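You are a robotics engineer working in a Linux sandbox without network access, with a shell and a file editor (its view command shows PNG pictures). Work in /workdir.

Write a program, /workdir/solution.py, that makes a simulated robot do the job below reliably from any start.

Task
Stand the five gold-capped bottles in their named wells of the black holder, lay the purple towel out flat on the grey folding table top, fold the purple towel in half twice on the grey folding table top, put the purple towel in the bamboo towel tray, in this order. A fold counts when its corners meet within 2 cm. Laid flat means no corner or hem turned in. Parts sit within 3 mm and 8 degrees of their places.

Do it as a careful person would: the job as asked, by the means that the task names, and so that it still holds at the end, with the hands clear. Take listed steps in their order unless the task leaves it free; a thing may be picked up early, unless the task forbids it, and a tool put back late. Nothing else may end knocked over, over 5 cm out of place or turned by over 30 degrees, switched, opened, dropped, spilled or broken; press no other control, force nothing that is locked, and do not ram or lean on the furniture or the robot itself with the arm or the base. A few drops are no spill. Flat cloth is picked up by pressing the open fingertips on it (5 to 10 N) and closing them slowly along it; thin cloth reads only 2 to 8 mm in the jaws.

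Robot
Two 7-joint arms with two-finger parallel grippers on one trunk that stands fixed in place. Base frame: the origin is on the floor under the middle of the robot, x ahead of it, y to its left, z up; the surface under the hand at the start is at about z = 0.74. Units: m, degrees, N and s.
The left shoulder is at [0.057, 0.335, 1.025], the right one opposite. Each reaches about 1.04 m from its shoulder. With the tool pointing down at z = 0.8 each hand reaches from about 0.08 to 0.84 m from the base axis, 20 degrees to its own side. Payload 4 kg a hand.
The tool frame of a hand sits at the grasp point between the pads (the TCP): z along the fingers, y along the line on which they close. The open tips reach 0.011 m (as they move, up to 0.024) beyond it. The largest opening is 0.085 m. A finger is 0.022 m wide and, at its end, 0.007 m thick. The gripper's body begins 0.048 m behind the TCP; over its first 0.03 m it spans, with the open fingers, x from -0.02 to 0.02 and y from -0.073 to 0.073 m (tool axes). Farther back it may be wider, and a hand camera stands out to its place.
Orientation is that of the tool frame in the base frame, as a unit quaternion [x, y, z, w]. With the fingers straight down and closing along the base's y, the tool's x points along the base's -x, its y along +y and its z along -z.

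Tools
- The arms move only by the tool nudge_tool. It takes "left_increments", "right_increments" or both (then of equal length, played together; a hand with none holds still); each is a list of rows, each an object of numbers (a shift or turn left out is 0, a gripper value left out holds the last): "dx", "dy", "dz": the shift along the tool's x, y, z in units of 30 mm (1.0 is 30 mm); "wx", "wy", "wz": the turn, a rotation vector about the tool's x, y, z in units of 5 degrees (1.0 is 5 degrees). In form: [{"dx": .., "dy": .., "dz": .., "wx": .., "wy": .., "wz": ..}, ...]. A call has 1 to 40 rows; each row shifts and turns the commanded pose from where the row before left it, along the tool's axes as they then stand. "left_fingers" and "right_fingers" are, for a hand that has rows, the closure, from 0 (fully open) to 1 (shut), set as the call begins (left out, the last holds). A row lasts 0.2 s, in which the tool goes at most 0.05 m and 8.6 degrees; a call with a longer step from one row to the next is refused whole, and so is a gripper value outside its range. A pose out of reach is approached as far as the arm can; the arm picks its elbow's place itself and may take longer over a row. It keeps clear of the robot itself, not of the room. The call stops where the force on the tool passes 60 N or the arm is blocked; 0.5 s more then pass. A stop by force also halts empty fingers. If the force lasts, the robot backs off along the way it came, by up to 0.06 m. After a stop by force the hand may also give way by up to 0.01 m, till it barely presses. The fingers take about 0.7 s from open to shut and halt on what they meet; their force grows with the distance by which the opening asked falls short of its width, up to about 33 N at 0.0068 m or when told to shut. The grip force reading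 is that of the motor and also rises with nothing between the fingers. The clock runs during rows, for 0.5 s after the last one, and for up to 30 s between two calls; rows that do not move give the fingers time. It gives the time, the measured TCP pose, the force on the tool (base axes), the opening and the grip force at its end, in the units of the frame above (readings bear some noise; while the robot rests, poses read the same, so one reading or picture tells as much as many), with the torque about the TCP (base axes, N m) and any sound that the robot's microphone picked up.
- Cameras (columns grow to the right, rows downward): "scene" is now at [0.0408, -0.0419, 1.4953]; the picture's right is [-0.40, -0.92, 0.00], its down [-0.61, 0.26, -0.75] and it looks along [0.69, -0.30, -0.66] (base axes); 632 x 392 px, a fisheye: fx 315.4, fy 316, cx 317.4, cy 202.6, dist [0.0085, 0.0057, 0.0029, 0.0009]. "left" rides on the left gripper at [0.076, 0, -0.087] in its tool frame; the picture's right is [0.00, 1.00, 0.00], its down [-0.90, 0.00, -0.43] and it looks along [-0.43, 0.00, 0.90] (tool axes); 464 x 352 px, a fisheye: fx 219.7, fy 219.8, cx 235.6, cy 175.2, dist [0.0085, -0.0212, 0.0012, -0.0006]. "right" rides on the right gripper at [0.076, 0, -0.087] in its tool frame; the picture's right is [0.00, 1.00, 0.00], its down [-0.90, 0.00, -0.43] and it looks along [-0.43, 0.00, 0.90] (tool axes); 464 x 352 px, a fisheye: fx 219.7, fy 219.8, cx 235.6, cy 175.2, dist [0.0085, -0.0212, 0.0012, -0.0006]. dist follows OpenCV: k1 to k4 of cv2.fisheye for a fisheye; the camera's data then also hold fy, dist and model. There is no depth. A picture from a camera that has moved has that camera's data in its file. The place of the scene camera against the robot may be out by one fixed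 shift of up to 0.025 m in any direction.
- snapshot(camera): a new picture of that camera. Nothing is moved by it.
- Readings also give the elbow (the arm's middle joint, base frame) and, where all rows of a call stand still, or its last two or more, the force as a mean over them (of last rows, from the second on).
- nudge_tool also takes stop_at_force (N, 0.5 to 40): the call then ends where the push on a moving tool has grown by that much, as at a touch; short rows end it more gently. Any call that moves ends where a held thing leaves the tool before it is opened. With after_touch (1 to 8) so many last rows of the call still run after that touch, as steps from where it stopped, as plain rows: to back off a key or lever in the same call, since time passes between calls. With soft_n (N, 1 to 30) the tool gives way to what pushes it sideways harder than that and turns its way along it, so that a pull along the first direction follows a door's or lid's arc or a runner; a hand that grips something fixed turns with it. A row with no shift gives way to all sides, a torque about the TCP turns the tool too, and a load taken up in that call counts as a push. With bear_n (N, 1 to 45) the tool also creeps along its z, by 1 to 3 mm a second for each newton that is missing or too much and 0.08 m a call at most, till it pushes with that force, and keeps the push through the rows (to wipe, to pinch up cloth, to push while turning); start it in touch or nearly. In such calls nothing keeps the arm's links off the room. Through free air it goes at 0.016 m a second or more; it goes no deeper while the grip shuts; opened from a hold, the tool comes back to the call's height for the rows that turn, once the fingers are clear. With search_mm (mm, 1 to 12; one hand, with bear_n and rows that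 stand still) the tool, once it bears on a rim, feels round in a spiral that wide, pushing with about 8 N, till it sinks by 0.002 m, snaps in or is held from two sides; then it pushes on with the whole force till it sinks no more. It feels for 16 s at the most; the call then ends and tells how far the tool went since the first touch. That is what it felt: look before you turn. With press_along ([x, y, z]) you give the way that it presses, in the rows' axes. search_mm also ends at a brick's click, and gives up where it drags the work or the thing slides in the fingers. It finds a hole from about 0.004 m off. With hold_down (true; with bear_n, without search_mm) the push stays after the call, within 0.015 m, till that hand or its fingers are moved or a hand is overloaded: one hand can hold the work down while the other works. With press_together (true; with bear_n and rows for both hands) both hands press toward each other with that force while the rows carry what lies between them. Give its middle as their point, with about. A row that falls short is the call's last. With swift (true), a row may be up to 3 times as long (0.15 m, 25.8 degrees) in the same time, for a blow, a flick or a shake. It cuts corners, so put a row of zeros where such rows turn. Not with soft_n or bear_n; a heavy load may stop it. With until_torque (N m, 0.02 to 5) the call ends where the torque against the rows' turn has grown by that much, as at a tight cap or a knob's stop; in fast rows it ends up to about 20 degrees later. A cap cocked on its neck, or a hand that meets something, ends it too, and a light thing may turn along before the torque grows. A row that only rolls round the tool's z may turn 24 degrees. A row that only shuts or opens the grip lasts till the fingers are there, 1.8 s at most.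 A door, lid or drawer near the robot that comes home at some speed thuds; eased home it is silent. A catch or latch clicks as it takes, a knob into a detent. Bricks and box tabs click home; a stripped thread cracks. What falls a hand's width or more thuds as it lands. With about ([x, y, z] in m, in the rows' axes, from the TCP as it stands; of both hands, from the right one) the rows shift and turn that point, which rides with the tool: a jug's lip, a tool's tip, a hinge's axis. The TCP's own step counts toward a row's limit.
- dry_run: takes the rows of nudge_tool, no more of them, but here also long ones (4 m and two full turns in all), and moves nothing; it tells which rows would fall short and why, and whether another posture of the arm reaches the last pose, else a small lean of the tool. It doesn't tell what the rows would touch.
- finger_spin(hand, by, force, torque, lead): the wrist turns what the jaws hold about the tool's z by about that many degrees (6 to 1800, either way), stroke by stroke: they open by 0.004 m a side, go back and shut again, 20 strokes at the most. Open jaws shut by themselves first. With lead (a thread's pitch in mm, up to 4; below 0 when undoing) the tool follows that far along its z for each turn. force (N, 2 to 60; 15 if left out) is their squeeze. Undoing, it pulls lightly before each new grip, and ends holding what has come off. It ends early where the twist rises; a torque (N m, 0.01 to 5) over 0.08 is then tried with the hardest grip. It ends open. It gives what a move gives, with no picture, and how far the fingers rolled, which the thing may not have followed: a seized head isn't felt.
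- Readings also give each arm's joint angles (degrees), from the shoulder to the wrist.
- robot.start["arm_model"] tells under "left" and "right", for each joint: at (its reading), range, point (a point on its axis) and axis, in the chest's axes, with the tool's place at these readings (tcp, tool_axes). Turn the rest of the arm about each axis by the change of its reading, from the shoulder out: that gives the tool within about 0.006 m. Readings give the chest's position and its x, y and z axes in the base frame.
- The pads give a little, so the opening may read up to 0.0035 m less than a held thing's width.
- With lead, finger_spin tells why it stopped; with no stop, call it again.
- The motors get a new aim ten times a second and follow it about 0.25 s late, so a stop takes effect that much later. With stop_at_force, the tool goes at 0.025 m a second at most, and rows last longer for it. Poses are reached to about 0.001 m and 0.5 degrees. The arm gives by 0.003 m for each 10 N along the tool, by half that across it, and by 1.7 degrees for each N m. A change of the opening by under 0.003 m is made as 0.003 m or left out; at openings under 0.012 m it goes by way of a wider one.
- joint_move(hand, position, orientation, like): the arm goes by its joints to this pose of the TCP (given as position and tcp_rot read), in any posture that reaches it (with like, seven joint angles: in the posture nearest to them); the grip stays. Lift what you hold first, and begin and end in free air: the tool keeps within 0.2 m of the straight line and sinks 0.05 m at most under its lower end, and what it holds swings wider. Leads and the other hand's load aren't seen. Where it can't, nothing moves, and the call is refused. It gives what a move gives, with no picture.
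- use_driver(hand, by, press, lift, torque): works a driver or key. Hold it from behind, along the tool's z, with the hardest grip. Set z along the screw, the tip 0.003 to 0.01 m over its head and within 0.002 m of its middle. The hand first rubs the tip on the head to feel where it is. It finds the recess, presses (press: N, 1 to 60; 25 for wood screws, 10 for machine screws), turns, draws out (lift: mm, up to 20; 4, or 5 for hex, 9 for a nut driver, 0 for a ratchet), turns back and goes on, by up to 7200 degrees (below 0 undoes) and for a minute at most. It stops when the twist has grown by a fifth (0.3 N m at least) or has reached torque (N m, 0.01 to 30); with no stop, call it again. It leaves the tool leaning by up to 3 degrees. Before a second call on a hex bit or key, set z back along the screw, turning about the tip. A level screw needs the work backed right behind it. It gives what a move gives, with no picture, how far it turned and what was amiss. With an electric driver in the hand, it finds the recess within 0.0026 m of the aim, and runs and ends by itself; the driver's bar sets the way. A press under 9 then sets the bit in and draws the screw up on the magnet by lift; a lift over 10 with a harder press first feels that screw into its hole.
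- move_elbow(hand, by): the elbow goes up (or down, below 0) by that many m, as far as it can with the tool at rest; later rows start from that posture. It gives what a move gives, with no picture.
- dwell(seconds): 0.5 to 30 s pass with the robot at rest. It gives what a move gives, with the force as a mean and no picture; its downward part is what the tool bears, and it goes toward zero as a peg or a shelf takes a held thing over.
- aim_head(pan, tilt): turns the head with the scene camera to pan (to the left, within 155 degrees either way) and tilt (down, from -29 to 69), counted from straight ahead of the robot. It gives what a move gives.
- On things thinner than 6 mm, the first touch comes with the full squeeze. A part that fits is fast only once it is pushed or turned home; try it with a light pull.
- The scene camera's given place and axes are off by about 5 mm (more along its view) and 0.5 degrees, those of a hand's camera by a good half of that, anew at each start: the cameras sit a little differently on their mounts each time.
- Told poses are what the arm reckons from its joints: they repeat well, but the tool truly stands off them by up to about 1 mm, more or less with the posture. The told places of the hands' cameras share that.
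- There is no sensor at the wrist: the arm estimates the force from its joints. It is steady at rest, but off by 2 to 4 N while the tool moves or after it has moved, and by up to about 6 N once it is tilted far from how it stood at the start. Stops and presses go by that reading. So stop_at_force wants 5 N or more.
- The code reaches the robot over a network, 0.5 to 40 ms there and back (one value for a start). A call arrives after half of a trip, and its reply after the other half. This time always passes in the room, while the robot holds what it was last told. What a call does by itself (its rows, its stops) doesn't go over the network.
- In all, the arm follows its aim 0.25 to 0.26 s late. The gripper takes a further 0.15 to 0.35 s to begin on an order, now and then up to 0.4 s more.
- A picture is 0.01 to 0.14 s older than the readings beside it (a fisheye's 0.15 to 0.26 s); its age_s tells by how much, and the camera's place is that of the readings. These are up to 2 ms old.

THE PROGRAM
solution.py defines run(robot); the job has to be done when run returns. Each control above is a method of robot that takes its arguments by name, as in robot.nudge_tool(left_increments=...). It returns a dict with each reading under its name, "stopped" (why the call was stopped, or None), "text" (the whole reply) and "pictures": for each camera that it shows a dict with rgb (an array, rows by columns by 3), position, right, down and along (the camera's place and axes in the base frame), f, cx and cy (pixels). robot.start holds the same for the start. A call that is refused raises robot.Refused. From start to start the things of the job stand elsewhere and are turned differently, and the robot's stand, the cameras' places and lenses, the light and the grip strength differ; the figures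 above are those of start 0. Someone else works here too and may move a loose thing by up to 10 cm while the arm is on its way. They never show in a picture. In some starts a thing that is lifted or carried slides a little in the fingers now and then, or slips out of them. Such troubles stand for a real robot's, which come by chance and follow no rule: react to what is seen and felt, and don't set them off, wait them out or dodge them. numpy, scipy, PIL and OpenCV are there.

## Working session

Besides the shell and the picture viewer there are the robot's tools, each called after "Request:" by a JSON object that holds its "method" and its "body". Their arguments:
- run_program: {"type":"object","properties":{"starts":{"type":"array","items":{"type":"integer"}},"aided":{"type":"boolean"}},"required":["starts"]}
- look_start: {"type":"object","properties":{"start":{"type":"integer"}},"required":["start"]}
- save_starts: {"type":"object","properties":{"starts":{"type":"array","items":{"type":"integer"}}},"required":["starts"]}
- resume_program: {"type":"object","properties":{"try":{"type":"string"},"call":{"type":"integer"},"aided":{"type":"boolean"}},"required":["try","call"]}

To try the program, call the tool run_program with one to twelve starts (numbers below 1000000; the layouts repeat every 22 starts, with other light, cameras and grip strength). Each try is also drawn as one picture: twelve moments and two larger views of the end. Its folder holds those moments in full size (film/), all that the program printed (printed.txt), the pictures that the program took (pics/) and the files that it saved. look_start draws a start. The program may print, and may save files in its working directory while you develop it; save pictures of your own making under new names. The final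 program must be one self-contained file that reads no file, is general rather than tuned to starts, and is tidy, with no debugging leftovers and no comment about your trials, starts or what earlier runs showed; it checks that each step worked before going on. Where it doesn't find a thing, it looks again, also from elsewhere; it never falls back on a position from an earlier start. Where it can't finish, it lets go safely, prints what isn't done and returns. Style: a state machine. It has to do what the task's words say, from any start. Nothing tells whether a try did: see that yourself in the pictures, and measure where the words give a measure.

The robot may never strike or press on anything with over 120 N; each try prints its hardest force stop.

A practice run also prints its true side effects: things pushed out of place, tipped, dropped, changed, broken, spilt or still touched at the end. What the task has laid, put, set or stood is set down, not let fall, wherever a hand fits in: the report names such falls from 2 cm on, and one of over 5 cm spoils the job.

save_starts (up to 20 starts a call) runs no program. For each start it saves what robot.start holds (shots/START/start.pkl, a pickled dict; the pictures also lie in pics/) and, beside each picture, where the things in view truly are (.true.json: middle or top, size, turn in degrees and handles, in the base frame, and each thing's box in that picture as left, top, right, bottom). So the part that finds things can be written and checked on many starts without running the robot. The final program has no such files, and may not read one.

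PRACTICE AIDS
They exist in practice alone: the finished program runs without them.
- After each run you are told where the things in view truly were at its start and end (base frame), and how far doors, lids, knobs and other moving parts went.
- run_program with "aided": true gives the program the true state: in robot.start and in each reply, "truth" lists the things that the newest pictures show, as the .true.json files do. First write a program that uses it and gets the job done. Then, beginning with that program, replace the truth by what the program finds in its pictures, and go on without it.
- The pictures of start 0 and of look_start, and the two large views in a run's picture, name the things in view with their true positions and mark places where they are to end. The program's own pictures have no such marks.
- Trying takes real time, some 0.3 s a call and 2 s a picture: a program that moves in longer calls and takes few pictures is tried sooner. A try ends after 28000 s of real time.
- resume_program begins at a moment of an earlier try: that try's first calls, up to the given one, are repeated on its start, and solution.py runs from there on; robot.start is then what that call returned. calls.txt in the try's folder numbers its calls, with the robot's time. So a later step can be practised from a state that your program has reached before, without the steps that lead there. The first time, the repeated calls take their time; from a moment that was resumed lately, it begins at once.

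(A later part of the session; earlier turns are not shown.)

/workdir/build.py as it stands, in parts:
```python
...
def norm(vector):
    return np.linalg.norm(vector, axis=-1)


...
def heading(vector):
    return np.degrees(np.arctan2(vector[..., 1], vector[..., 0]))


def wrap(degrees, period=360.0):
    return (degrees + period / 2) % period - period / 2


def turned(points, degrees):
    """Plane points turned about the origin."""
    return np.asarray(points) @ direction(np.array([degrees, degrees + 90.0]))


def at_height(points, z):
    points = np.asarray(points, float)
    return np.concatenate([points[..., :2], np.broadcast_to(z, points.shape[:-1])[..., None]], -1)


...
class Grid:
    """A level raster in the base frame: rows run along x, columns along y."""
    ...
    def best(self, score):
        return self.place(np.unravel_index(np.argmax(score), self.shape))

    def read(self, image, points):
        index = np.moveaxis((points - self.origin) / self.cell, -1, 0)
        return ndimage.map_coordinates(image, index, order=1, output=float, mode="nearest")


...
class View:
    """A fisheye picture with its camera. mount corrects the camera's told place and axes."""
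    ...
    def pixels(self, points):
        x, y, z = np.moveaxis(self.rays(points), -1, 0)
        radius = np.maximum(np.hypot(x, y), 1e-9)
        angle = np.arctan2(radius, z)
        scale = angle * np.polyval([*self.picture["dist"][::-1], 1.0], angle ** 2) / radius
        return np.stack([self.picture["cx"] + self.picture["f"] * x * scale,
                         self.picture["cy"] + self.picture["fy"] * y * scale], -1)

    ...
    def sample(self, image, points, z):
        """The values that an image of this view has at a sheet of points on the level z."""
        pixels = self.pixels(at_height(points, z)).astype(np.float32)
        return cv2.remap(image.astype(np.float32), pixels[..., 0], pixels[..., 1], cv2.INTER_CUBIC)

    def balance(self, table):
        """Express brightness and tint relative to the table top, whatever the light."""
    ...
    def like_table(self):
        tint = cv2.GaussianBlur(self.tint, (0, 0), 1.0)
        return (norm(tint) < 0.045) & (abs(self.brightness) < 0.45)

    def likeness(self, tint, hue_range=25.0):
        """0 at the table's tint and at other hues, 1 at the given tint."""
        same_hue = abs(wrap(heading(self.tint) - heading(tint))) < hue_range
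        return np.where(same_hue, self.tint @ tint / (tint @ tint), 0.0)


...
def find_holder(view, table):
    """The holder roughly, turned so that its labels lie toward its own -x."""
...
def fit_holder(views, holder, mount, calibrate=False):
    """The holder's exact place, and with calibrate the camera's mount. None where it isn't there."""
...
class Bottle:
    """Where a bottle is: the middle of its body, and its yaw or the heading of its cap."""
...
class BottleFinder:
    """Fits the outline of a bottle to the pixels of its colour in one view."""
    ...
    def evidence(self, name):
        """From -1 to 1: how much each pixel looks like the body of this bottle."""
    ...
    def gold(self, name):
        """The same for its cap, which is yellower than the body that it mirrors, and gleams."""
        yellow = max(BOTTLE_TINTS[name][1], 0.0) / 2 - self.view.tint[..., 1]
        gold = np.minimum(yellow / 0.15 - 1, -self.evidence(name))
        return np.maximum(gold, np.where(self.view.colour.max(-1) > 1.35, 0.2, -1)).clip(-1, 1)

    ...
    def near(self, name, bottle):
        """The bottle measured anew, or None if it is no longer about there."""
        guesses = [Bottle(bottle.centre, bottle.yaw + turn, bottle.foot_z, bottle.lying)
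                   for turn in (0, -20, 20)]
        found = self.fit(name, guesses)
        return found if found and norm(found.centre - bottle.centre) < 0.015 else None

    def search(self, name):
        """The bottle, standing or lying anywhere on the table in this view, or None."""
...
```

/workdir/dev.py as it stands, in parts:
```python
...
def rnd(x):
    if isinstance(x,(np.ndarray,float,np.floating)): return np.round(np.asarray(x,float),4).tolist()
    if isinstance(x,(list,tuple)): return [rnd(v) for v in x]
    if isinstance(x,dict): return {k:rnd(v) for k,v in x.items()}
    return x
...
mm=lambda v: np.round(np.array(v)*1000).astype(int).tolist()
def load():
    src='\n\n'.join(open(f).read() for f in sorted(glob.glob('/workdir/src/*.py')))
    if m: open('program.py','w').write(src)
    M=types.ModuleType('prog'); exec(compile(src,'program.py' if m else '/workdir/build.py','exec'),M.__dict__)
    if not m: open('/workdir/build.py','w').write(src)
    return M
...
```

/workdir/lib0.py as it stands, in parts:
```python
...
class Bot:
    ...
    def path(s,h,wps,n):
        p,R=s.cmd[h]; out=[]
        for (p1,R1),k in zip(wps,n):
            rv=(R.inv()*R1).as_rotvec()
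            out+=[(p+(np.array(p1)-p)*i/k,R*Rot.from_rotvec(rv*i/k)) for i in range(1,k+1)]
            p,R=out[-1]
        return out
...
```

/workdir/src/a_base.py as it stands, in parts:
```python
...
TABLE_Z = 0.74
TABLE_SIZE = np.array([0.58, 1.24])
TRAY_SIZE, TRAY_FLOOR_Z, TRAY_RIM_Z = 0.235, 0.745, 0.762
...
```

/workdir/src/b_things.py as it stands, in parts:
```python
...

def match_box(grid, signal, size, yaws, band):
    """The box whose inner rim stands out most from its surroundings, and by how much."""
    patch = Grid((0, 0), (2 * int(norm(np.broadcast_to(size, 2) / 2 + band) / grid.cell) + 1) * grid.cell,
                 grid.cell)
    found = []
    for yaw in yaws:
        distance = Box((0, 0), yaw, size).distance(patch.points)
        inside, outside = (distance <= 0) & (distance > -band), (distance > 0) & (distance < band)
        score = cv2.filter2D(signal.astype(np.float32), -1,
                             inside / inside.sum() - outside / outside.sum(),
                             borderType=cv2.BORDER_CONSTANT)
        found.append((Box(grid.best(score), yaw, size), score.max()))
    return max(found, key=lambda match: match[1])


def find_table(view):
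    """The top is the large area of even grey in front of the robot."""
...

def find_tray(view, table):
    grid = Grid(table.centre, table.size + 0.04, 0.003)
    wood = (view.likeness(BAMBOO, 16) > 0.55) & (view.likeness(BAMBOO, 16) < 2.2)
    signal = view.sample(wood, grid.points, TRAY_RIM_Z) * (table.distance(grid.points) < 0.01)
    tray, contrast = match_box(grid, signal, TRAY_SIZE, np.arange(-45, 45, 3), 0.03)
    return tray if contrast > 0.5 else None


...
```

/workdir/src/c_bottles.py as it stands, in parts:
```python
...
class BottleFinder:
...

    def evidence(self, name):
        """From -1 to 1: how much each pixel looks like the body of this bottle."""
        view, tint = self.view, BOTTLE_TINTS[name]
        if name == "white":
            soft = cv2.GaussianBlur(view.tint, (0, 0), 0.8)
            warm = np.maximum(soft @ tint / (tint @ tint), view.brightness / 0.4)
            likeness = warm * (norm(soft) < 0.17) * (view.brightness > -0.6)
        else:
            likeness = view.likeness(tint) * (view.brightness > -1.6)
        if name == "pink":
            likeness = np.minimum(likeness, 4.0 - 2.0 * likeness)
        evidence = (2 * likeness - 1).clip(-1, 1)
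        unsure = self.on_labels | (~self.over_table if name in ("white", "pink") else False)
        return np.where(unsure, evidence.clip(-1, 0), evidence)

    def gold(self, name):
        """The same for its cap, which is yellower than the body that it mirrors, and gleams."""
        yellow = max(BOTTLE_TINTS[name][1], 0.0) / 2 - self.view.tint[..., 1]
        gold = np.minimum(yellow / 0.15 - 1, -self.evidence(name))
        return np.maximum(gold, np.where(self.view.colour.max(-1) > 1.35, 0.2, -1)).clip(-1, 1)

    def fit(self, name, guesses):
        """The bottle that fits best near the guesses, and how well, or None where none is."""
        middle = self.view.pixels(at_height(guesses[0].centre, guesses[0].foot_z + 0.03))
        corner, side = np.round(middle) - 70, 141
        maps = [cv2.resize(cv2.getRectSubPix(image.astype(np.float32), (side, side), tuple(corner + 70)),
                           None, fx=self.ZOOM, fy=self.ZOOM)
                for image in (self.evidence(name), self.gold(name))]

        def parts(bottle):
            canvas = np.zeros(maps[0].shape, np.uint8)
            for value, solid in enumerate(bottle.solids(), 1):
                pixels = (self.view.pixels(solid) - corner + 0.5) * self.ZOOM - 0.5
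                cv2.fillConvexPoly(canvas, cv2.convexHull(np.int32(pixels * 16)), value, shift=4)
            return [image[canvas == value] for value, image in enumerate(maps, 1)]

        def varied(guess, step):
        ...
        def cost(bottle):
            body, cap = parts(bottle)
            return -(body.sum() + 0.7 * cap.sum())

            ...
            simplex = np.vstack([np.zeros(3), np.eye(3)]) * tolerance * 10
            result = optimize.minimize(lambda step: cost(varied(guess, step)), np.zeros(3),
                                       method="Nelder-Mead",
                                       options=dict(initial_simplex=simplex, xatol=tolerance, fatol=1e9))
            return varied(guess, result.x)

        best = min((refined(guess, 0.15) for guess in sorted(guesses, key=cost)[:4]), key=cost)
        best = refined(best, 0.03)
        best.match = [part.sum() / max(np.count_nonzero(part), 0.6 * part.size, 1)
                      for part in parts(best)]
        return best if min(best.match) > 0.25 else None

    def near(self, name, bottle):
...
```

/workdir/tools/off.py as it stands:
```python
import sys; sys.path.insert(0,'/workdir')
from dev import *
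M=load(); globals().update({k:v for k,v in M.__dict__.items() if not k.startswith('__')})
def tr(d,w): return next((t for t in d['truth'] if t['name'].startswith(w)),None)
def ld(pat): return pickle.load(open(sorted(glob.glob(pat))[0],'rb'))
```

```bash
cd /workdir; cat tools/t1.py tools/t3.py tools/t4.py tools/pk.py; cat runs/024_start124/log.txt | cut -c1-170 | sed -n 1,60p; ls runs/024_start124 | head -40
```

```text
from off import *
mounts={}
for run in sorted(glob.glob('runs/023*')):
    t0=time.time()
    d=ld(run+'/*survey*'); v=View(d['pic']); T=np.array(tr(d,'grey')['top'][:2])
    table=find_table(v); v.balance(table); tray=find_tray(v,table); h=find_holder(v,table)
    out=[run[-3:],'T',mm(table.centre-T),table.yaw,'tray',mm(tray.centre-T-[-.14,.34]),tray.yaw,'h',mm(h.centre-T-[.05,.472]),h.yaw]
    vs=[View(ld(run+f'/*hold{y}_*')['pic']).balance(table) for y in (180,255,90,0)]+[View(ld(run+f'/*_{y}_*')['pic']).balance(table) for y in ('bottles',)]
    h=find_holder(vs[0],table); out+=['|',mm(h.centre-T-[.05,.472]),h.yaw]
    h,mount=fit_holder(vs,h,np.zeros(6),True); mounts[run[-3:]]=mount
    out+=[np.round((h.centre-T-[.05,.472])*1000,1),round(h.yaw,2),np.round(mount[:3]*1000,1),np.round(np.degrees(mount[3:]),2),list(map(int,read_labels(vs[0],h).values())),round(time.time()-t0,1)]
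    print(*out)
    for v in vs:
        e=holder_edges(place_camera(v,mount),h,0.003); g=(h.local(View(v.picture,mount).hits(e[:,:3],e[:,3]))*e[:,4:6]).sum(1)-e[:,6]
        if run[-3:] in('110','119','115'): print('    ',[(int(k.sum()),round(float(np.median(g[k]))*1000,2)) if k.any() else None for k in [(e[:,4]==a)&(e[:,5]==b) for a,b in((1,0),(-1,0),(0,1),(0,-1))]])

pickle.dump(mounts,open('v/mounts.pkl','wb'))
from off import *
import collections
mounts=pickle.load(open('v/mounts.pkl','rb'))
E=collections.defaultdict(list); ims=[]
for run in sorted(glob.glob('runs/023*')):
    mount=mounts[run[-3:]]
    for i,name in enumerate(BOTTLE_TINTS):
      for tag in sys.argv[1:]:
        fs=glob.glob(run+f'/*_{name}_{tag}_*') if tag!='bottles' else glob.glob(run+'/*bottles*')
        if not fs: continue
        d=pickle.load(open(fs[0],'rb')); T=np.array(tr(d,'grey')['top'][:2]); table=Box(T,0,TABLE_SIZE); holder=Box(tr(d,'black')['centre'],0,HOLDER_SIZE)
        v=View(d['pic'],mount).balance(table); F=BottleFinder(v,table,holder); k=tr(d,name); c=np.array(k['centre'][:2])
        t0=time.time()
        b=F.search(name) if tag=='bottles' else F.near(name,Bottle(c+[.002,-.002],k['yaw']+8,WELL_FLOOR_Z if tag=='done' else TABLE_Z))
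        if b is None: print(run,name,tag,'none'); continue
        hd_=heading(v.axes[1]); e=turned(b.centre-c,-hd_)*1000
        E[tag,name].append([*e,wrap(b.yaw-k['yaw'],90),*b.match,b.lying,time.time()-t0])
        if tag!='bottles' and len(ims)<40:
            im=cv2.resize(v.image[...,::-1].copy(),None,fx=3,fy=3,interpolation=cv2.INTER_CUBIC)
            for s in b.solids(): cv2.polylines(im,[cv2.convexHull(np.int32((v.pixels(s)+.5)*3-.5))],True,(255,255,0),1)
            p=np.int32(v.pixels(at_height(c,.785))*3); ims.append(im[p[1]-130:p[1]+130,p[0]-85:p[0]+85])
for k,x in sorted(E.items()):
    x=np.array(x); print(k,len(x),'mean',np.round(x.mean(0),2),'sd',np.round(x[:,:3].std(0),2),'max',np.round(abs(x[:,:3]).max(0),1),'minmatch',np.round(x[:,3:5].min(0),2))
if ims: cv2.imwrite('v/a.jpg',np.vstack([np.hstack(ims[k:k+8]) for k in range(0,len(ims)//8*8,8)][:3]))
from off import *
mounts=pickle.load(open('v/mounts.pkl','rb')); ims=[]
for run,name,tag in [(118,'white','a'),(118,'white','b'),(113,'white','done'),(113,'white','b'),(116,'white','b'),(131,'white','b'),(114,'red','done'),(117,'green','done')]:
        d=ld(f'runs/023_start{run}/*_{name}_{tag}_*'); T=np.array(tr(d,'grey')['top'][:2]); table=Box(T,0,TABLE_SIZE); holder=Box(tr(d,'black')['centre'],0,HOLDER_SIZE)
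        v=View(d['pic'],mounts[str(run)]).balance(table); F=BottleFinder(v,table,holder); c=np.array(tr(d,name)['centre'][:2])
        p=np.int32(v.pixels(at_height(c,.785))); col=[]
        for im in (v.image[...,::-1],np.dstack([(F.evidence(name)+1)*127]*3),np.dstack([(F.gold(name)+1)*127]*3)):
            col.append(cv2.resize(im[p[1]-45:p[1]+45,p[0]-40:p[0]+40].astype(np.uint8),None,fx=2,fy=2,interpolation=cv2.INTER_NEAREST))
        ims.append(np.vstack(col))
cv2.imwrite('v/a.jpg',np.hstack(ims))
import sys,cv2,pickle,numpy as np
out,sc,cols=sys.argv[1],float(sys.argv[2]),int(sys.argv[3]); ims=[]
for f in sys.argv[4:]:
    im=pickle.load(open(f,'rb'))['pic']['rgb'][...,::-1].copy(); im=cv2.resize(im,None,fx=sc,fy=sc,interpolation=cv2.INTER_CUBIC if sc>1 else cv2.INTER_AREA)
    cv2.putText(im,f.split('start')[-1][:-4],(3,14),0,0.5,(0,255,255),1); ims.append(im)
H=max(i.shape[0] for i in ims);W=max(i.shape[1] for i in ims)
ims=[np.pad(i,((0,H-i.shape[0]),(0,W-i.shape[1]),(0,0))) for i in ims]
while len(ims)%cols: ims.append(ims[0]*0)
cv2.imwrite(out,np.vstack([np.hstack(ims[k:k+cols]) for k in range(0,len(ims),cols)]),[cv2.IMWRITE_JPEG_QUALITY,90])
[0 t=0 real=0] > survey 
[3 t=8 real=16] > calibrate 
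   holder [-0.1, 1.0] 0.1098 
[13 t=24 real=46] > check_wells 
   holder [0.2, 0.8] 0.1143 ['white', 'red', 'pink', 'blue', 'green']
[15 t=30 real=57] > find_bottles 
[23 t=45 real=84] > pick_bottle blue
   truth [[0.651, 0.414, 0.777], -171.0, 0] seen [0.6511, 0.4149] 9 tcp [0.6505, 0.4144, 0.7919] w 0.0281
[28 t=54 real=100] > insert_bottle blue
   truth [[0.72, 0.347, 0.784], 180.0, 0] seen [0.6511, 0.4149] 9 tcp [0.7194, 0.3478, 0.8516] w 0.0399
[36 t=63 real=119] > check_wells blue
   holder [0.2, 0.9] 0.1241 ['white', 'red', 'pink', 'green']
[38 t=67 real=124] > find_bottles blue
[46 t=82 real=146] > pick_bottle white
   truth [[0.563, 0.362, 0.777], -33.0, 0] seen [0.5635, 0.3619] 57 tcp [0.563, 0.3617, 0.7911] w 0.0281
[51 t=91 real=157] > insert_bottle white
   truth [[0.72, 0.211, 0.784], -90.0, 0] seen [0.5635, 0.3619] 57 tcp [0.7194, 0.2109, 0.8524] w 0.0399
[59 t=101 real=171] > check_wells white
   holder [-0.1, 0.8] 0.0145 ['red', 'pink', 'green']
[61 t=105 real=177] > find_bottles white
[63 t=109 real=184] > pick_bottle pink
   truth [[0.471, 0.376, 0.777], -119.0, 0] seen [0.4705, 0.376] 61 tcp [0.4702, 0.3762, 0.7915] w 0.0281
[68 t=119 real=196] > insert_bottle pink
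   truth [[0.72, 0.301, 0.784], 180.0, 0] seen [0.4705, 0.376] 61 tcp [0.7194, 0.3026, 0.8523] w 0.0399
[76 t=129 real=217] > check_wells pink
   holder [0.1, 0.7] 0.0977 ['red', 'green']
[78 t=132 real=224] > find_bottles pink
[80 t=137 real=231] > pick_bottle red
   truth [[0.41, 0.398, 0.777], -81.0, 0] seen [0.4102, 0.3991] 9 tcp [0.41, 0.3996, 0.7908] w 0.0281
[85 t=146 real=244] > insert_bottle red
   truth [[0.72, 0.255, 0.784], -90.0, 0] seen [0.4102, 0.3991] 9 tcp [0.7193, 0.2561, 0.8511] w 0.0399
[93 t=157 real=265] > check_wells red
   holder [-0.2, 0.6] 0.0513 ['green']
[95 t=160 real=272] > find_bottles red
[97 t=165 real=279] > pick_bottle green
   truth [[0.401, 0.339, 0.777], -21.0, 0] seen [0.4005, 0.3396] 68 tcp [0.4004, 0.3398, 0.8484] w 0.0465
PRINT pick_bottle: the green bottle is not where it was seen
[99 t=169 real=285] > recover green
[101 t=171 real=289] > check_wells green
   holder [0.0, 0.9] 0.0857 ['green']
[103 t=174 real=295] > find_bottles green
[105 t=178 real=303] > pick_bottle green
   truth [[0.401, 0.339, 0.777], -21.0, 0] seen [0.4004, 0.3396] 68 tcp [0.3998, 0.3397, 0.8495] w 0.0465
PRINT pick_bottle: the green bottle is not where it was seen
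[107 t=182 real=310] > recover green
[109 t=184 real=313] > check_wells green
   holder [-0.0, 0.9] 0.0667 ['green']
[111 t=187 real=318] > find_bottles green
[113 t=191 real=323] > pick_bottle green
   truth [[0.401, 0.339, 0.777], -21.0, 0] seen [0.4008, 0.3397] 69 tcp [0.4013, 0.3397, 0.8498] w 0.0465
PRINT pick_bottle: the green bottle is not where it was seen
[115 t=195 real=330] > recover green
[117 t=197 real=332] > check_wells green
   holder [-0.2, 0.8] 0.0204 ['green']
[119 t=200 real=336] > find_bottles green
[121 t=204 real=342] > pick_bottle green
   truth [[0.401, 0.339, 0.777], -21.0, 0] seen [0.4011, 0.3396] -19 tcp [0.4006, 0.34, 0.8496] w 0.0465
PRINT pick_bottle: the green bottle is not where it was seen
[123 t=208 real=347] > recover green
[125 t=210 real=349] > check_wells green
calls.txt
film
film.png
log.txt
p003_survey_scene.pkl
p005_calibrate_left.pkl
p007_calibrate_left.pkl
p009_calibrate_left.pkl
p011_calibrate_left.pkl
p013_calibrate_left.pkl
p015_check_wells_left.pkl
p017_find_bottles_left.pkl
p019_find_bottles_left.pkl
p021_find_bottles_left.pkl
p023_find_bottles_left.pkl
p025_pick_bottle_left.pkl
p031_insert_bottle_left.pkl
p038_check_wells_left.pkl
p040_find_bottles_left.pkl
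p042_find_bottles_left.pkl
p044_find_bottles_left.pkl
p046_find_bottles_left.pkl
p048_pick_bottle_left.pkl
p054_insert_bottle_left.pkl
p061_check_wells_left.pkl
p063_find_bottles_left.pkl
p065_pick_bottle_left.pkl
p071_insert_bottle_left.pkl
p078_check_wells_left.pkl
p080_find_bottles_left.pkl
p082_pick_bottle_left.pkl
p088_insert_bottle_left.pkl
p095_check_wells_left.pkl
p097_find_bottles_left.pkl
p099_pick_bottle_left.pkl
p103_check_wells_left.pkl
p105_find_bottles_left.pkl
p107_pick_bottle_left.pkl
p111_check_wells_left.pkl
p113_find_bottles_left.pkl
```

```bash
cd /workdir; cat >> tools/off.py <<'E'
_mounts={}
def mount_of(run):
    if run not in _mounts:
        f=run+'/mount.npy'
        if not os.path.exists(f):
            ds=[pickle.load(open(f_,'rb')) for f_ in sorted(glob.glob(run+'/p*calibrate*'))[:5]]
            table=true_table(ds[0]); vs=[View(d['pic']).balance(table) for d in ds]
            np.save(f,fit_holder(vs,find_holder(vs[0],table),np.zeros(6),True)[1])
        _mounts[run]=np.load(f)
    return _mounts[run]
def true_table(d): return Box(np.array(tr(d,'grey')['top'][:2]),0,TABLE_SIZE)
def true_holder(d): k=tr(d,'black'); return Box(k['centre'],wrap(k.get('yaw',0),180),HOLDER_SIZE)
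def view_of(f):
    f=sorted(glob.glob(f))[0]; d=pickle.load(open(f,'rb'))
    m=d['mount'] if 'mount' in d else mount_of(os.path.dirname(f))
    return d,View(d['pic'],m*('left' in f)).balance(true_table(d))
E
cat > tools/t4.py <<'E'
from off import *
ims=[]
for a in sys.argv[1:]:
        f,name=a.split(':'); d,v=view_of('runs/'+f+'*'); F=BottleFinder(v,true_table(d),true_holder(d)); k=tr(d,name); c=np.array(k['centre'][:2])
        b=F.near(name,Bottle(c,k['yaw'])); s=F.search(name); print(a,k['centre'],b and (rnd(b.centre),rnd(b.match)),s and (rnd(s.centre),s.lying,rnd(s.match)))
        p=np.int32(v.pixels(at_height(c,.785))).clip(46,[418,305]); col=[]
        for im in (v.image[...,::-1],np.dstack([(F.evidence(name)+1)*127]*3),np.dstack([(F.gold(name)+1)*127]*3)):
            col.append(cv2.resize(im[p[1]-45:p[1]+45,p[0]-40:p[0]+40].astype(np.uint8),None,fx=2,fy=2,interpolation=cv2.INTER_NEAREST))
        ims.append(np.vstack(col))
cv2.imwrite('v/a.jpg',np.hstack(ims))
E
PYTHONPATH=tools python tools/t4.py 024_start124/p099:green 024_start124/p017:green 024_start124/p017:pink 024_start124/p017:white 024_start124/p017:red 024_start124/p017:blue 024_start131/p057:red; ls runs/024_start116 | sed -n 50,60p
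```

```text
Traceback (most recent call last):
  File "/workdir/tools/t4.py", line 1, in <module>
    from off import *
  File "/workdir/tools/off.py", line 2, in <module>
    from dev import *
  File "/workdir/dev.py", line 3, in <module>
    import numpy as np, cv2
ModuleNotFoundError: No module named 'cv2'
```

```bash
cd /workdir; echo $PYTHONPATH; python tools/t4.py 024_start124/p099:green 024_start124/p017:green 024_start124/p017:pink 024_start124/p017:white 024_start124/p017:red 024_start124/p017:blue 024_start131/p058:red; ls runs/024_start116 | sed -n 50,60p
```

```text
024_start124/p099:green [0.401, 0.339, 0.777] None None
024_start124/p017:green [0.401, 0.339, 0.777] None None
024_start124/p017:pink [0.471, 0.375, 0.777] ([0.4694, 0.3764], [0.7271, 0.6873]) ([0.4694, 0.3763], False, [0.7254, 0.6932])
024_start124/p017:white [0.563, 0.362, 0.777] ([0.5633, 0.3625], [0.7642, 0.7515]) ([0.5633, 0.3625], False, [0.7614, 0.7529])
024_start124/p017:red [0.41, 0.398, 0.777] ([0.4093, 0.3994], [0.3042, 0.7113]) ([0.4093, 0.3993], False, [0.3031, 0.7127])
024_start124/p017:blue [0.651, 0.414, 0.777] ([0.6526, 0.4151], [0.737, 0.6739]) ([0.6526, 0.415], False, [0.7371, 0.672])
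024_start131/p058:red [0.335, -0.319, 0.777] None None
```

View /workdir/v/a.jpg

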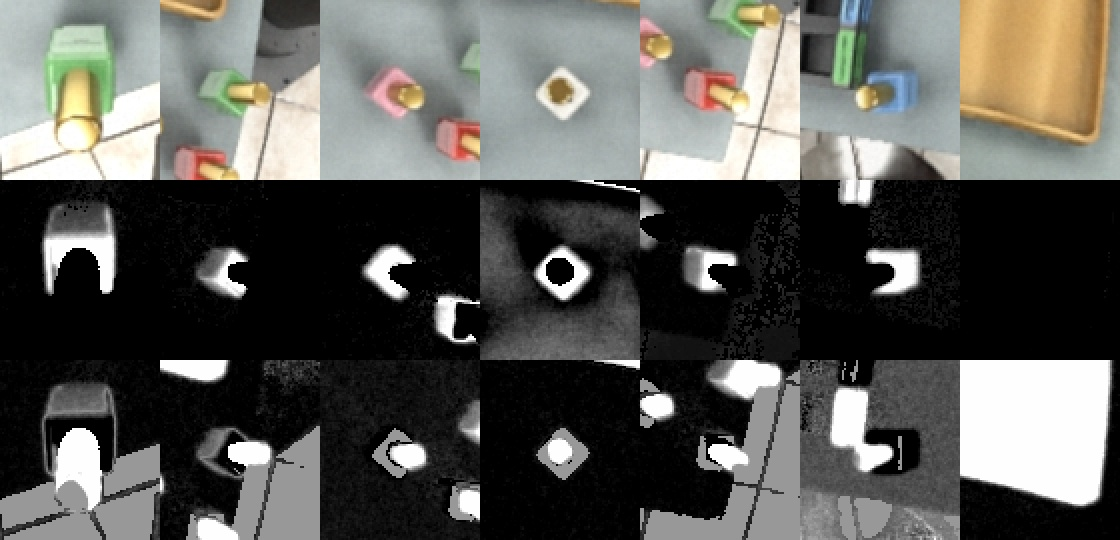

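```bash
cd /workdir; python - <<'E'
s=open('src/c_bottles.py').read()
old=s[s.index('    def evidence(self, name):'):s.index('    def gold(self, name):')]
new='''    def strength(self, name):
        """How strongly each pixel shows this bottle's colour: 1 on its body, 0 on the table."""
        view, tint = self.view, BOTTLE_TINTS[name]
        if name != "white":
            return view.likeness(tint) * (view.brightness > -1.6)
        soft = cv2.GaussianBlur(view.tint, (0, 0), 0.8)
        warm = np.maximum(soft @ tint / (tint @ tint), view.brightness / 0.4)
        return warm.clip(0, 1) * (norm(soft) < 0.17) * (view.brightness > -0.6)

    def evidence(self, name):
        """From -1 to 1: how much each pixel looks like the body of this bottle or its pale label."""
        levels = (0.0, 0.7, 1.0) if name == "white" else (0.12, 0.38, 0.8)
        evidence = np.interp(self.strength(name), levels, (-1.0, 0.4, 1.0))
        unsure = self.on_labels | (~self.over_table if name in ("white", "pink") else False)
        return np.where(unsure, evidence.clip(-1, 0), evidence)

'''
s=s.replace(old,new)
s=s.replace('''                for image in (self.evidence(name), self.gold(name))]
''','''                for image in (self.evidence(name), self.gold(name), self.strength(name))]
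''')
s=s.replace('''            return [image[canvas == value] for value, image in enumerate(maps, 1)]
''','''            return [image[canvas == value] for value, image in zip((1, 2, 1), maps)]
''')
s=s.replace("body, cap = parts(bottle)","body, cap, _ = parts(bottle)")
s=s.replace('''        best.match = [part.sum() / max(np.count_nonzero(part), 0.6 * part.size, 1)
                      for part in parts(best)]
        return best if min(best.match) > 0.25 else None
''','''        body, cap, strength = parts(best)
        best.match = [part.sum() / max(np.count_nonzero(part), 0.6 * part.size, 1) for part in (body, cap)]
        best.tone = np.percentile(strength, 80) if strength.size else 0
        return best if min(best.match) > 0.25 and 0.72 < best.tone < 1.55 else None
''')
open('src/c_bottles.py','w').write(s)
E
cat > tools/t3.py <<'E'
from off import *
import collections
E=collections.defaultdict(list)
mode=sys.argv[1]; 
for f in sorted(sum([glob.glob('runs/'+p) for p in sys.argv[2:]],[])):
    d,v=view_of(f); table=true_table(d); F=BottleFinder(v,table,true_holder(d))
    for name in BOTTLE_TINTS:
        k=tr(d,name+' ') 
        if not k: continue
        c=np.array(k['centre'][:2]); p=v.pixels(np.array(k['centre'])); inwell=k['centre'][2]>.781 and k['tilt']<10; lying=k['tilt']>60
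        vis=20<p[0]<444 and 20<p[1]<250 and norm(c-v.position[:2])<1.2*(v.position[2]-.74)
        if mode=='near':
            if not vis or lying or (not inwell and 'pick' not in f) or (inwell and 'check' not in f) or ('pick' in f and norm(c-d['r']['left_position'][:2])>.01): continue
            b=F.near(name,Bottle(c+[.002,-.002],k['yaw']+8,WELL_FLOOR_Z if inwell else TABLE_Z))
        else:
            if inwell: continue
            b=F.search(name)
            if not vis and b is None: continue
        if b is None: print(f,name,'none',k['centre'],k['tilt']); continue
        e=turned(b.centre-c,-heading(v.axes[1]))*1000
        if norm(e)>(3.5 if mode=='near' else 6) or b.lying!=lying: print(f,name,'off',np.round(e),b.lying,lying,rnd(b.match),rnd(b.tone)); continue
        E[inwell,name].append([*e,wrap(b.yaw-k['yaw'],90),*b.match,b.tone])
for k,x in sorted(E.items()):
    x=np.array(x); print(k,len(x),'mean',np.round(x.mean(0),2),'sd',np.round(x[:,:3].std(0),2),'max',np.round(abs(x[:,:3]).max(0),1),'minmatch',np.round(x[:,3:6].min(0),2),'maxtone',x[:,5].max().round(2))
E
(time python tools/t3.py near '024*/p0*pick_b*' '024*/p0[0-9]*check_w*' > v/o1.txt 2>&1 ) & (time python tools/t3.py search '024*/p0[1-4]*find_b*' > v/o2.txt 2>&1); wait; cat v/o1.txt v/o2.txt
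```

```text
runs/024_start116/p025_pick_bottle_left.pkl red none [0.55, 0.334, 0.777] 0
runs/024_start116/p038_check_wells_left.pkl red none [0.67, 0.256, 0.784] 0
runs/024_start116/p061_check_wells_left.pkl red none [0.67, 0.256, 0.784] 0
runs/024_start116/p061_check_wells_left.pkl green none [0.67, 0.394, 0.784] 0
runs/024_start116/p084_check_wells_left.pkl red none [0.67, 0.256, 0.784] 0
runs/024_start116/p084_check_wells_left.pkl green none [0.67, 0.394, 0.784] 0
runs/024_start120/p048_pick_bottle_left.pkl red none [0.541, 0.384, 0.777] 0
runs/024_start120/p061_check_wells_left.pkl red none [0.669, 0.306, 0.784] 0
runs/024_start120/p084_check_wells_left.pkl red none [0.669, 0.306, 0.784] 0
runs/024_start120/p084_check_wells_left.pkl green none [0.669, 0.444, 0.784] 0
runs/024_start121/p033_check_wells_left.pkl green none [0.718, 0.501, 0.784] 0
runs/024_start121/p037_pick_bottle_left.pkl red none [0.619, 0.492, 0.777] 0
runs/024_start121/p052_check_wells_left.pkl red none [0.716, 0.362, 0.784] 0
runs/024_start121/p052_check_wells_left.pkl green none [0.718, 0.501, 0.784] 0
runs/024_start121/p069_check_wells_left.pkl red none [0.716, 0.362, 0.784] 0
runs/024_start121/p086_check_wells_left.pkl red none [0.716, 0.362, 0.784] 0
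runs/024_start122/p050_check_wells_left.pkl red none [0.615, 0.213, 0.784] 0
runs/024_start122/p067_check_wells_left.pkl red none [0.615, 0.213, 0.784] 0
runs/024_start122/p084_check_wells_left.pkl red none [0.615, 0.213, 0.784] 0
runs/024_start122/p084_check_wells_left.pkl green none [0.614, 0.351, 0.784] 0
runs/024_start123/p019_pick_bottle_left.pkl red none [0.616, 0.398, 0.777] 0
runs/024_start123/p032_check_wells_left.pkl red none [0.72, 0.256, 0.784] 0
runs/024_start123/p049_check_wells_left.pkl red none [0.72, 0.256, 0.784] 0
runs/024_start123/p066_check_wells_left.pkl red none [0.72, 0.256, 0.784] 0
runs/024_start123/p083_check_wells_left.pkl red none [0.72, 0.256, 0.784] 0
runs/024_start124/p095_check_wells_left.pkl red none [0.72, 0.255, 0.784] 0
runs/024_start131/p082_check_wells_left.pkl green none [0.57, 0.152, 0.784] 0
(False, 'blue') 7 mean [0.7  0.19 0.05 0.86 0.81 1.22] sd [0.95 0.41 0.9 ] max [1.9 1.1 1.5] minmatch [0.63 0.69 1.09] maxtone 1.36
(False, 'green') 8 mean [ 0.17  0.08 -0.07  0.79  0.79  1.3 ] sd [0.52 0.48 0.81] max [0.8 0.9 1.8] minmatch [0.47 0.47 1.2 ] maxtone 1.51
(False, 'pink') 7 mean [0.15 0.24 0.29 0.92 0.76 1.3 ] sd [0.61 0.46 0.64] max [1.  0.8 1. ] minmatch [0.88 0.62 1.21] maxtone 1.34
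(False, 'red') 4 mean [ 0.87  0.14 -0.05  0.89  0.81  1.47] sd [0.21 0.35 0.49] max [1.1 0.7 0.6] minmatch [0.82 0.73 1.33] maxtone 1.55
(False, 'white') 7 mean [-0.12  0.02  0.59  0.82  0.77  1.  ] sd [0.37 0.31 1.28] max [0.8 0.6 2.8] minmatch [0.68 0.66 1.  ] maxtone 1.0
(True, 'blue') 16 mean [-0.06 -1.48  1.1   0.82  0.71  1.37] sd [0.4  0.61 1.79] max [0.7 2.3 3.9] minmatch [0.69 0.66 1.31] maxtone 1.45
(True, 'green') 4 mean [-0.51 -0.92  3.21  0.94  0.75  1.53] sd [0.35 0.53 1.58] max [0.9 1.6 5.6] minmatch [0.93 0.69 1.49] maxtone 1.55
(True, 'pink') 11 mean [-1.11  0.13  1.92  0.95  0.74  1.43] sd [0.59 0.77 2.16] max [1.9 1.3 4.7] minmatch [0.95 0.72 1.39] maxtone 1.45
(True, 'white') 12 mean [-0.59  0.83  0.09  0.55  0.87  1.  ] sd [0.68 1.1  0.89] max [1.9 2.6 1.4] minmatch [0.32 0.81 1.  ] maxtone 1.0
runs/024_start116/p017_find_bottles_left.pkl red none [0.55, 0.334, 0.777] 0
runs/024_start116/p019_find_bottles_left.pkl white none [0.377, 0.363, 0.777] 0
runs/024_start116/p019_find_bottles_left.pkl pink off [7. 6.] True False [0.5292, 0.8341] 1.2958
runs/024_start116/p021_find_bottles_left.pkl pink off [3. 0.] True False [0.6958, 0.9725] 1.2969
runs/024_start116/p042_find_bottles_left.pkl white none [0.377, 0.363, 0.777] 0
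runs/024_start116/p042_find_bottles_left.pkl pink off [7. 6.] True False [0.4542, 0.8477] 1.3094
runs/024_start116/p044_find_bottles_left.pkl pink off [3. 1.] True False [0.7301, 0.9508] 1.2834
runs/024_start120/p019_find_bottles_left.pkl white none [0.53, 0.485, 0.777] 0
runs/024_start120/p019_find_bottles_left.pkl pink off [2. 6.] True False [0.8707, 0.8856] 1.332
runs/024_start120/p019_find_bottles_left.pkl green off [4. 5.] True False [0.8397, 0.8132] 1.3869
runs/024_start120/p021_find_bottles_left.pkl blue none [0.6, 0.388, 0.777] 0
runs/024_start120/p021_find_bottles_left.pkl green off [ 3. -1.] True False [0.795, 0.9559] 1.3809
runs/024_start120/p042_find_bottles_left.pkl white none [0.53, 0.485, 0.777] 0
runs/024_start120/p042_find_bottles_left.pkl pink off [2. 6.] True False [0.8691, 0.8877] 1.3828
runs/024_start120/p042_find_bottles_left.pkl green off [5. 5.] True False [0.8179, 0.7795] 1.4137
runs/024_start120/p044_find_bottles_left.pkl green off [ 3. -0.] True False [0.8013, 0.9541] 1.3665
runs/024_start124/p019_find_bottles_left.pkl red none [0.41, 0.398, 0.777] 0
runs/024_start124/p019_find_bottles_left.pkl pink off [4. 7.] True False [0.9184, 0.8713] 1.3495
runs/024_start124/p019_find_bottles_left.pkl blue none [0.651, 0.414, 0.777] 0
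runs/024_start124/p019_find_bottles_left.pkl green off [ 4. 10.] True False [0.5651, 0.9238] 0.7514
runs/024_start124/p021_find_bottles_left.pkl red off [6. 2.] True False [0.6954, 0.7827] 1.2765
runs/024_start124/p021_find_bottles_left.pkl green none [0.401, 0.339, 0.777] 0
runs/024_start124/p042_find_bottles_left.pkl red none [0.41, 0.398, 0.777] 0
runs/024_start124/p042_find_bottles_left.pkl pink off [3. 6.] True False [0.9124, 0.839] 1.3439
runs/024_start124/p042_find_bottles_left.pkl green off [3. 9.] True False [0.5907, 0.8807] 0.7712
runs/024_start124/p044_find_bottles_left.pkl red off [6. 1.] True False [0.6589, 0.8045] 1.2922
runs/024_start124/p044_find_bottles_left.pkl green none [0.401, 0.339, 0.777] 0
runs/024_start131/p017_find_bottles_left.pkl red none [0.438, 0.08, 0.777] 0
runs/024_start131/p035_find_bottles_left.pkl red none [0.438, 0.08, 0.777] 0
(False, 'blue') 18 mean [-0.1   0.26  0.13  0.81  0.67  1.15] sd [0.79 1.34 2.17] max [1.9 2.8 5. ] minmatch [0.54 0.51 0.99] maxtone 1.25
(False, 'green') 19 mean [ 0.09  0.13 -1.67  0.79  0.78  1.29] sd [1.   0.55 2.2 ] max [1.7 1.2 6.6] minmatch [0.55 0.66 1.01] maxtone 1.47
(False, 'pink') 19 mean [ 0.33 -0.06 -1.02  0.84  0.68  1.24] sd [1.31 1.08 2.26] max [2.9 2.1 5.5] minmatch [0.62 0.5  1.14] maxtone 1.32
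(False, 'red') 17 mean [ 0.33 -0.23 -1.32  0.81  0.61  1.37] sd [0.76 1.71 2.04] max [1.4 2.9 5.2] minmatch [0.62 0.44 1.08] maxtone 1.5
(False, 'white') 21 mean [ 0.02 -0.12  1.    0.74  0.74  1.  ] sd [0.72 0.87 3.5 ] max [1.5 2.1 7.6] minmatch [0.53 0.66 0.99] maxtone 1.0
real	0m21.772s
user	0m20.880s
sys	0m0.246s

real	1m9.161s
user	1m7.438s
sys	0m0.388s
```

```bash
cd /workdir; python - <<'E'
s=open('src/c_bottles.py').read()
s=s.replace('''        best.tone = np.percentile(strength, 80) if strength.size else 0
        return best if min(best.match) > 0.25 and 0.72 < best.tone < 1.55 else None
''','''        if min(best.match) < 0.25:
            return None
        best.tone = np.percentile(strength, 80)
        return best if 0.85 < best.tone < 2.15 else None
''')
open('src/c_bottles.py','w').write(s)
s=open('src/b_things.py').read()
s=s.replace('''def find_tray(view, table):''','''def fit_table(views, table):
    """The top once more, from closer views that show only a part of its rim."""
    grid = Grid(table.centre, table.size + 0.18, 0.004)
    signal = sum(view.sample(np.where(view.like_table(), 1, -1) * view.clear, grid.points, TABLE_Z)
                 for view in views)
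    return match_box(grid, signal, TABLE_SIZE, table.yaw + np.arange(-2, 2.5), 0.015, 0.06)[0]


def find_tray(view, table):''')
s=s.replace('''def match_box(grid, signal, size, yaws, band):''','''def match_box(grid, signal, size, yaws, band, within=np.inf):''')
s=s.replace('''        found.append((Box(grid.best(score), yaw, size), score.max()))''','''        score[norm(grid.points - grid.points.mean((0, 1))) > within] = -np.inf
        found.append((Box(grid.best(score), yaw, size), score.max()))''')
open('src/b_things.py','w').write(s)
E
python tools/pk.py v/a.jpg 0.8 4 runs/024_start116/p005* runs/024_start116/p007* runs/024_start116/p011* runs/024_start116/p013* runs/024_start131/p005* runs/024_start131/p017* runs/024_start131/p019* runs/024_start131/p025*
```

```text
(no output)
```

View /workdir/v/a.jpg

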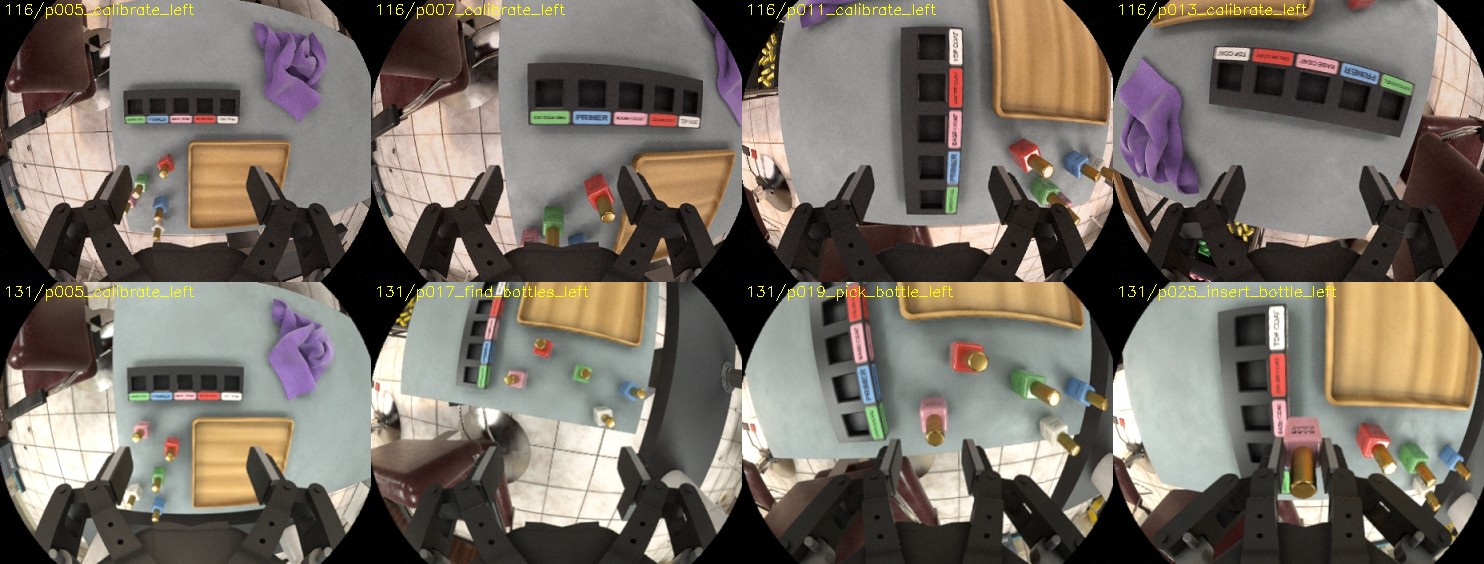

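```bash
cd /workdir; python - <<'E'
s=open('src/b_things.py').read()
s=s.replace('''    signal = sum(view.sample(np.where(view.like_table(), 1, -1) * view.clear, grid.points, TABLE_Z)
                 for view in views)
''','''    signal = sum(view.sample(np.where(view.like_table(), 1, -1) * (view.brightness > -0.7),
                             grid.points, TABLE_Z) for view in views)
''')
open('src/b_things.py','w').write(s)
E
cat > tools/t5.py <<'E'
from off import *
for run in sorted(glob.glob('runs/024*')):
    d=ld(run+'/*survey*'); T=true_table(d).centre; v=View(d['pic']); t=find_table(v); v.balance(t); tray=find_tray(v,t); h=find_holder(v,t)
    vs=[view_of(f)[1] for f in sorted(glob.glob(run+'/p*calib*'))[:5]]; t0=time.time()
    t2=fit_table(vs,t); t3=fit_table(vs[:1],t)
    print(run[-3:],mm(t.centre-T),t.yaw,'tray',mm(tray.centre-T-[-.14,.34]),'holder',mm(h.centre-T-[.05,.472]),'->',mm(t2.centre-T),t2.yaw,mm(t3.centre-T),t3.yaw,round(time.time()-t0,1))
E
python tools/t5.py
```

```text
111 [6, 8] 0 tray [8, -5] holder [14, -8] -> [-4, 8] -1.0 [-8, 12] 0.0 0.2
116 [10, -34] 0 tray [15, 10] holder [24, -14] -> [-4, 10] 0.0 [-8, 10] 0.0 0.3
120 [10, -28] 0 tray [15, 7] holder [24, -11] -> [-4, 12] 0.0 [-8, 12] 0.0 0.2
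121 [0, -14] 0 tray [11, 3] holder [20, -3] -> [-2, 10] 0.0 [-6, 10] 0.0 0.3
122 [-4, 8] 0 tray [4, 1] holder [13, -5] -> [-2, 8] -1.0 [-6, 12] 0.0 0.2
123 [-8, -26] 0 tray [12, 6] holder [24, -6] -> [-2, 10] 0.0 [-6, 10] 0.0 0.2
124 [0, -26] 0 tray [8, 3] holder [17, -6] -> [-6, 10] -1.0 [-6, 10] 0.0 0.2
131 [6, 8] 0 tray [8, -8] holder [14, -8] -> [-4, 8] -1.0 [-8, 12] 0.0 0.2
```

```bash
cd /workdir; sed -i 's/TABLE_SIZE = np.array(\[0.58, 1.24\])/TABLE_SIZE = np.array([0.6, 1.26])/' src/a_base.py; python tools/t5.py; python - <<'E'
import sys; sys.path.insert(0,'tools')
from off import *
print(tr(ld('runs/024_start111/*survey*'),'grey'))
E
```

```text
111 [6, -8] 0 tray [8, -6] holder [16, -8] -> [-2, -2] 0.0 [-2, -2] 0.0 0.2
116 [18, -18] 1 tray [17, 11] holder [25, 12] -> [-2, 0] 0.0 [2, 0] 0.0 0.2
120 [10, -20] 0 tray [15, 6] holder [23, 4] -> [-2, -2] 0.0 [-2, -2] 0.0 0.2
121 [8, -6] -1 tray [13, 2] holder [21, 12] -> [0, 0] 0.0 [0, 0] 0.0 0.3
122 [4, 0] 0 tray [3, -1] holder [11, -6] -> [0, -2] 0.0 [0, -2] 0.0 0.2
123 [8, -10] 1 tray [10, 7] holder [24, 14] -> [0, 0] 0.0 [0, 0] 0.0 0.2
124 [8, -2] 1 tray [10, 3] holder [18, 1] -> [0, 0] 0.0 [0, 0] 0.0 0.2
131 [6, -8] 0 tray [8, -9] holder [12, -11] -> [2, -2] 0.0 [2, -2] 0.0 0.3
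{'name': 'grey folding table top', 'top': [0.52, -0.22, 0.74], 'size': [1.24, 0.58], 'yaw': -90.0}
```

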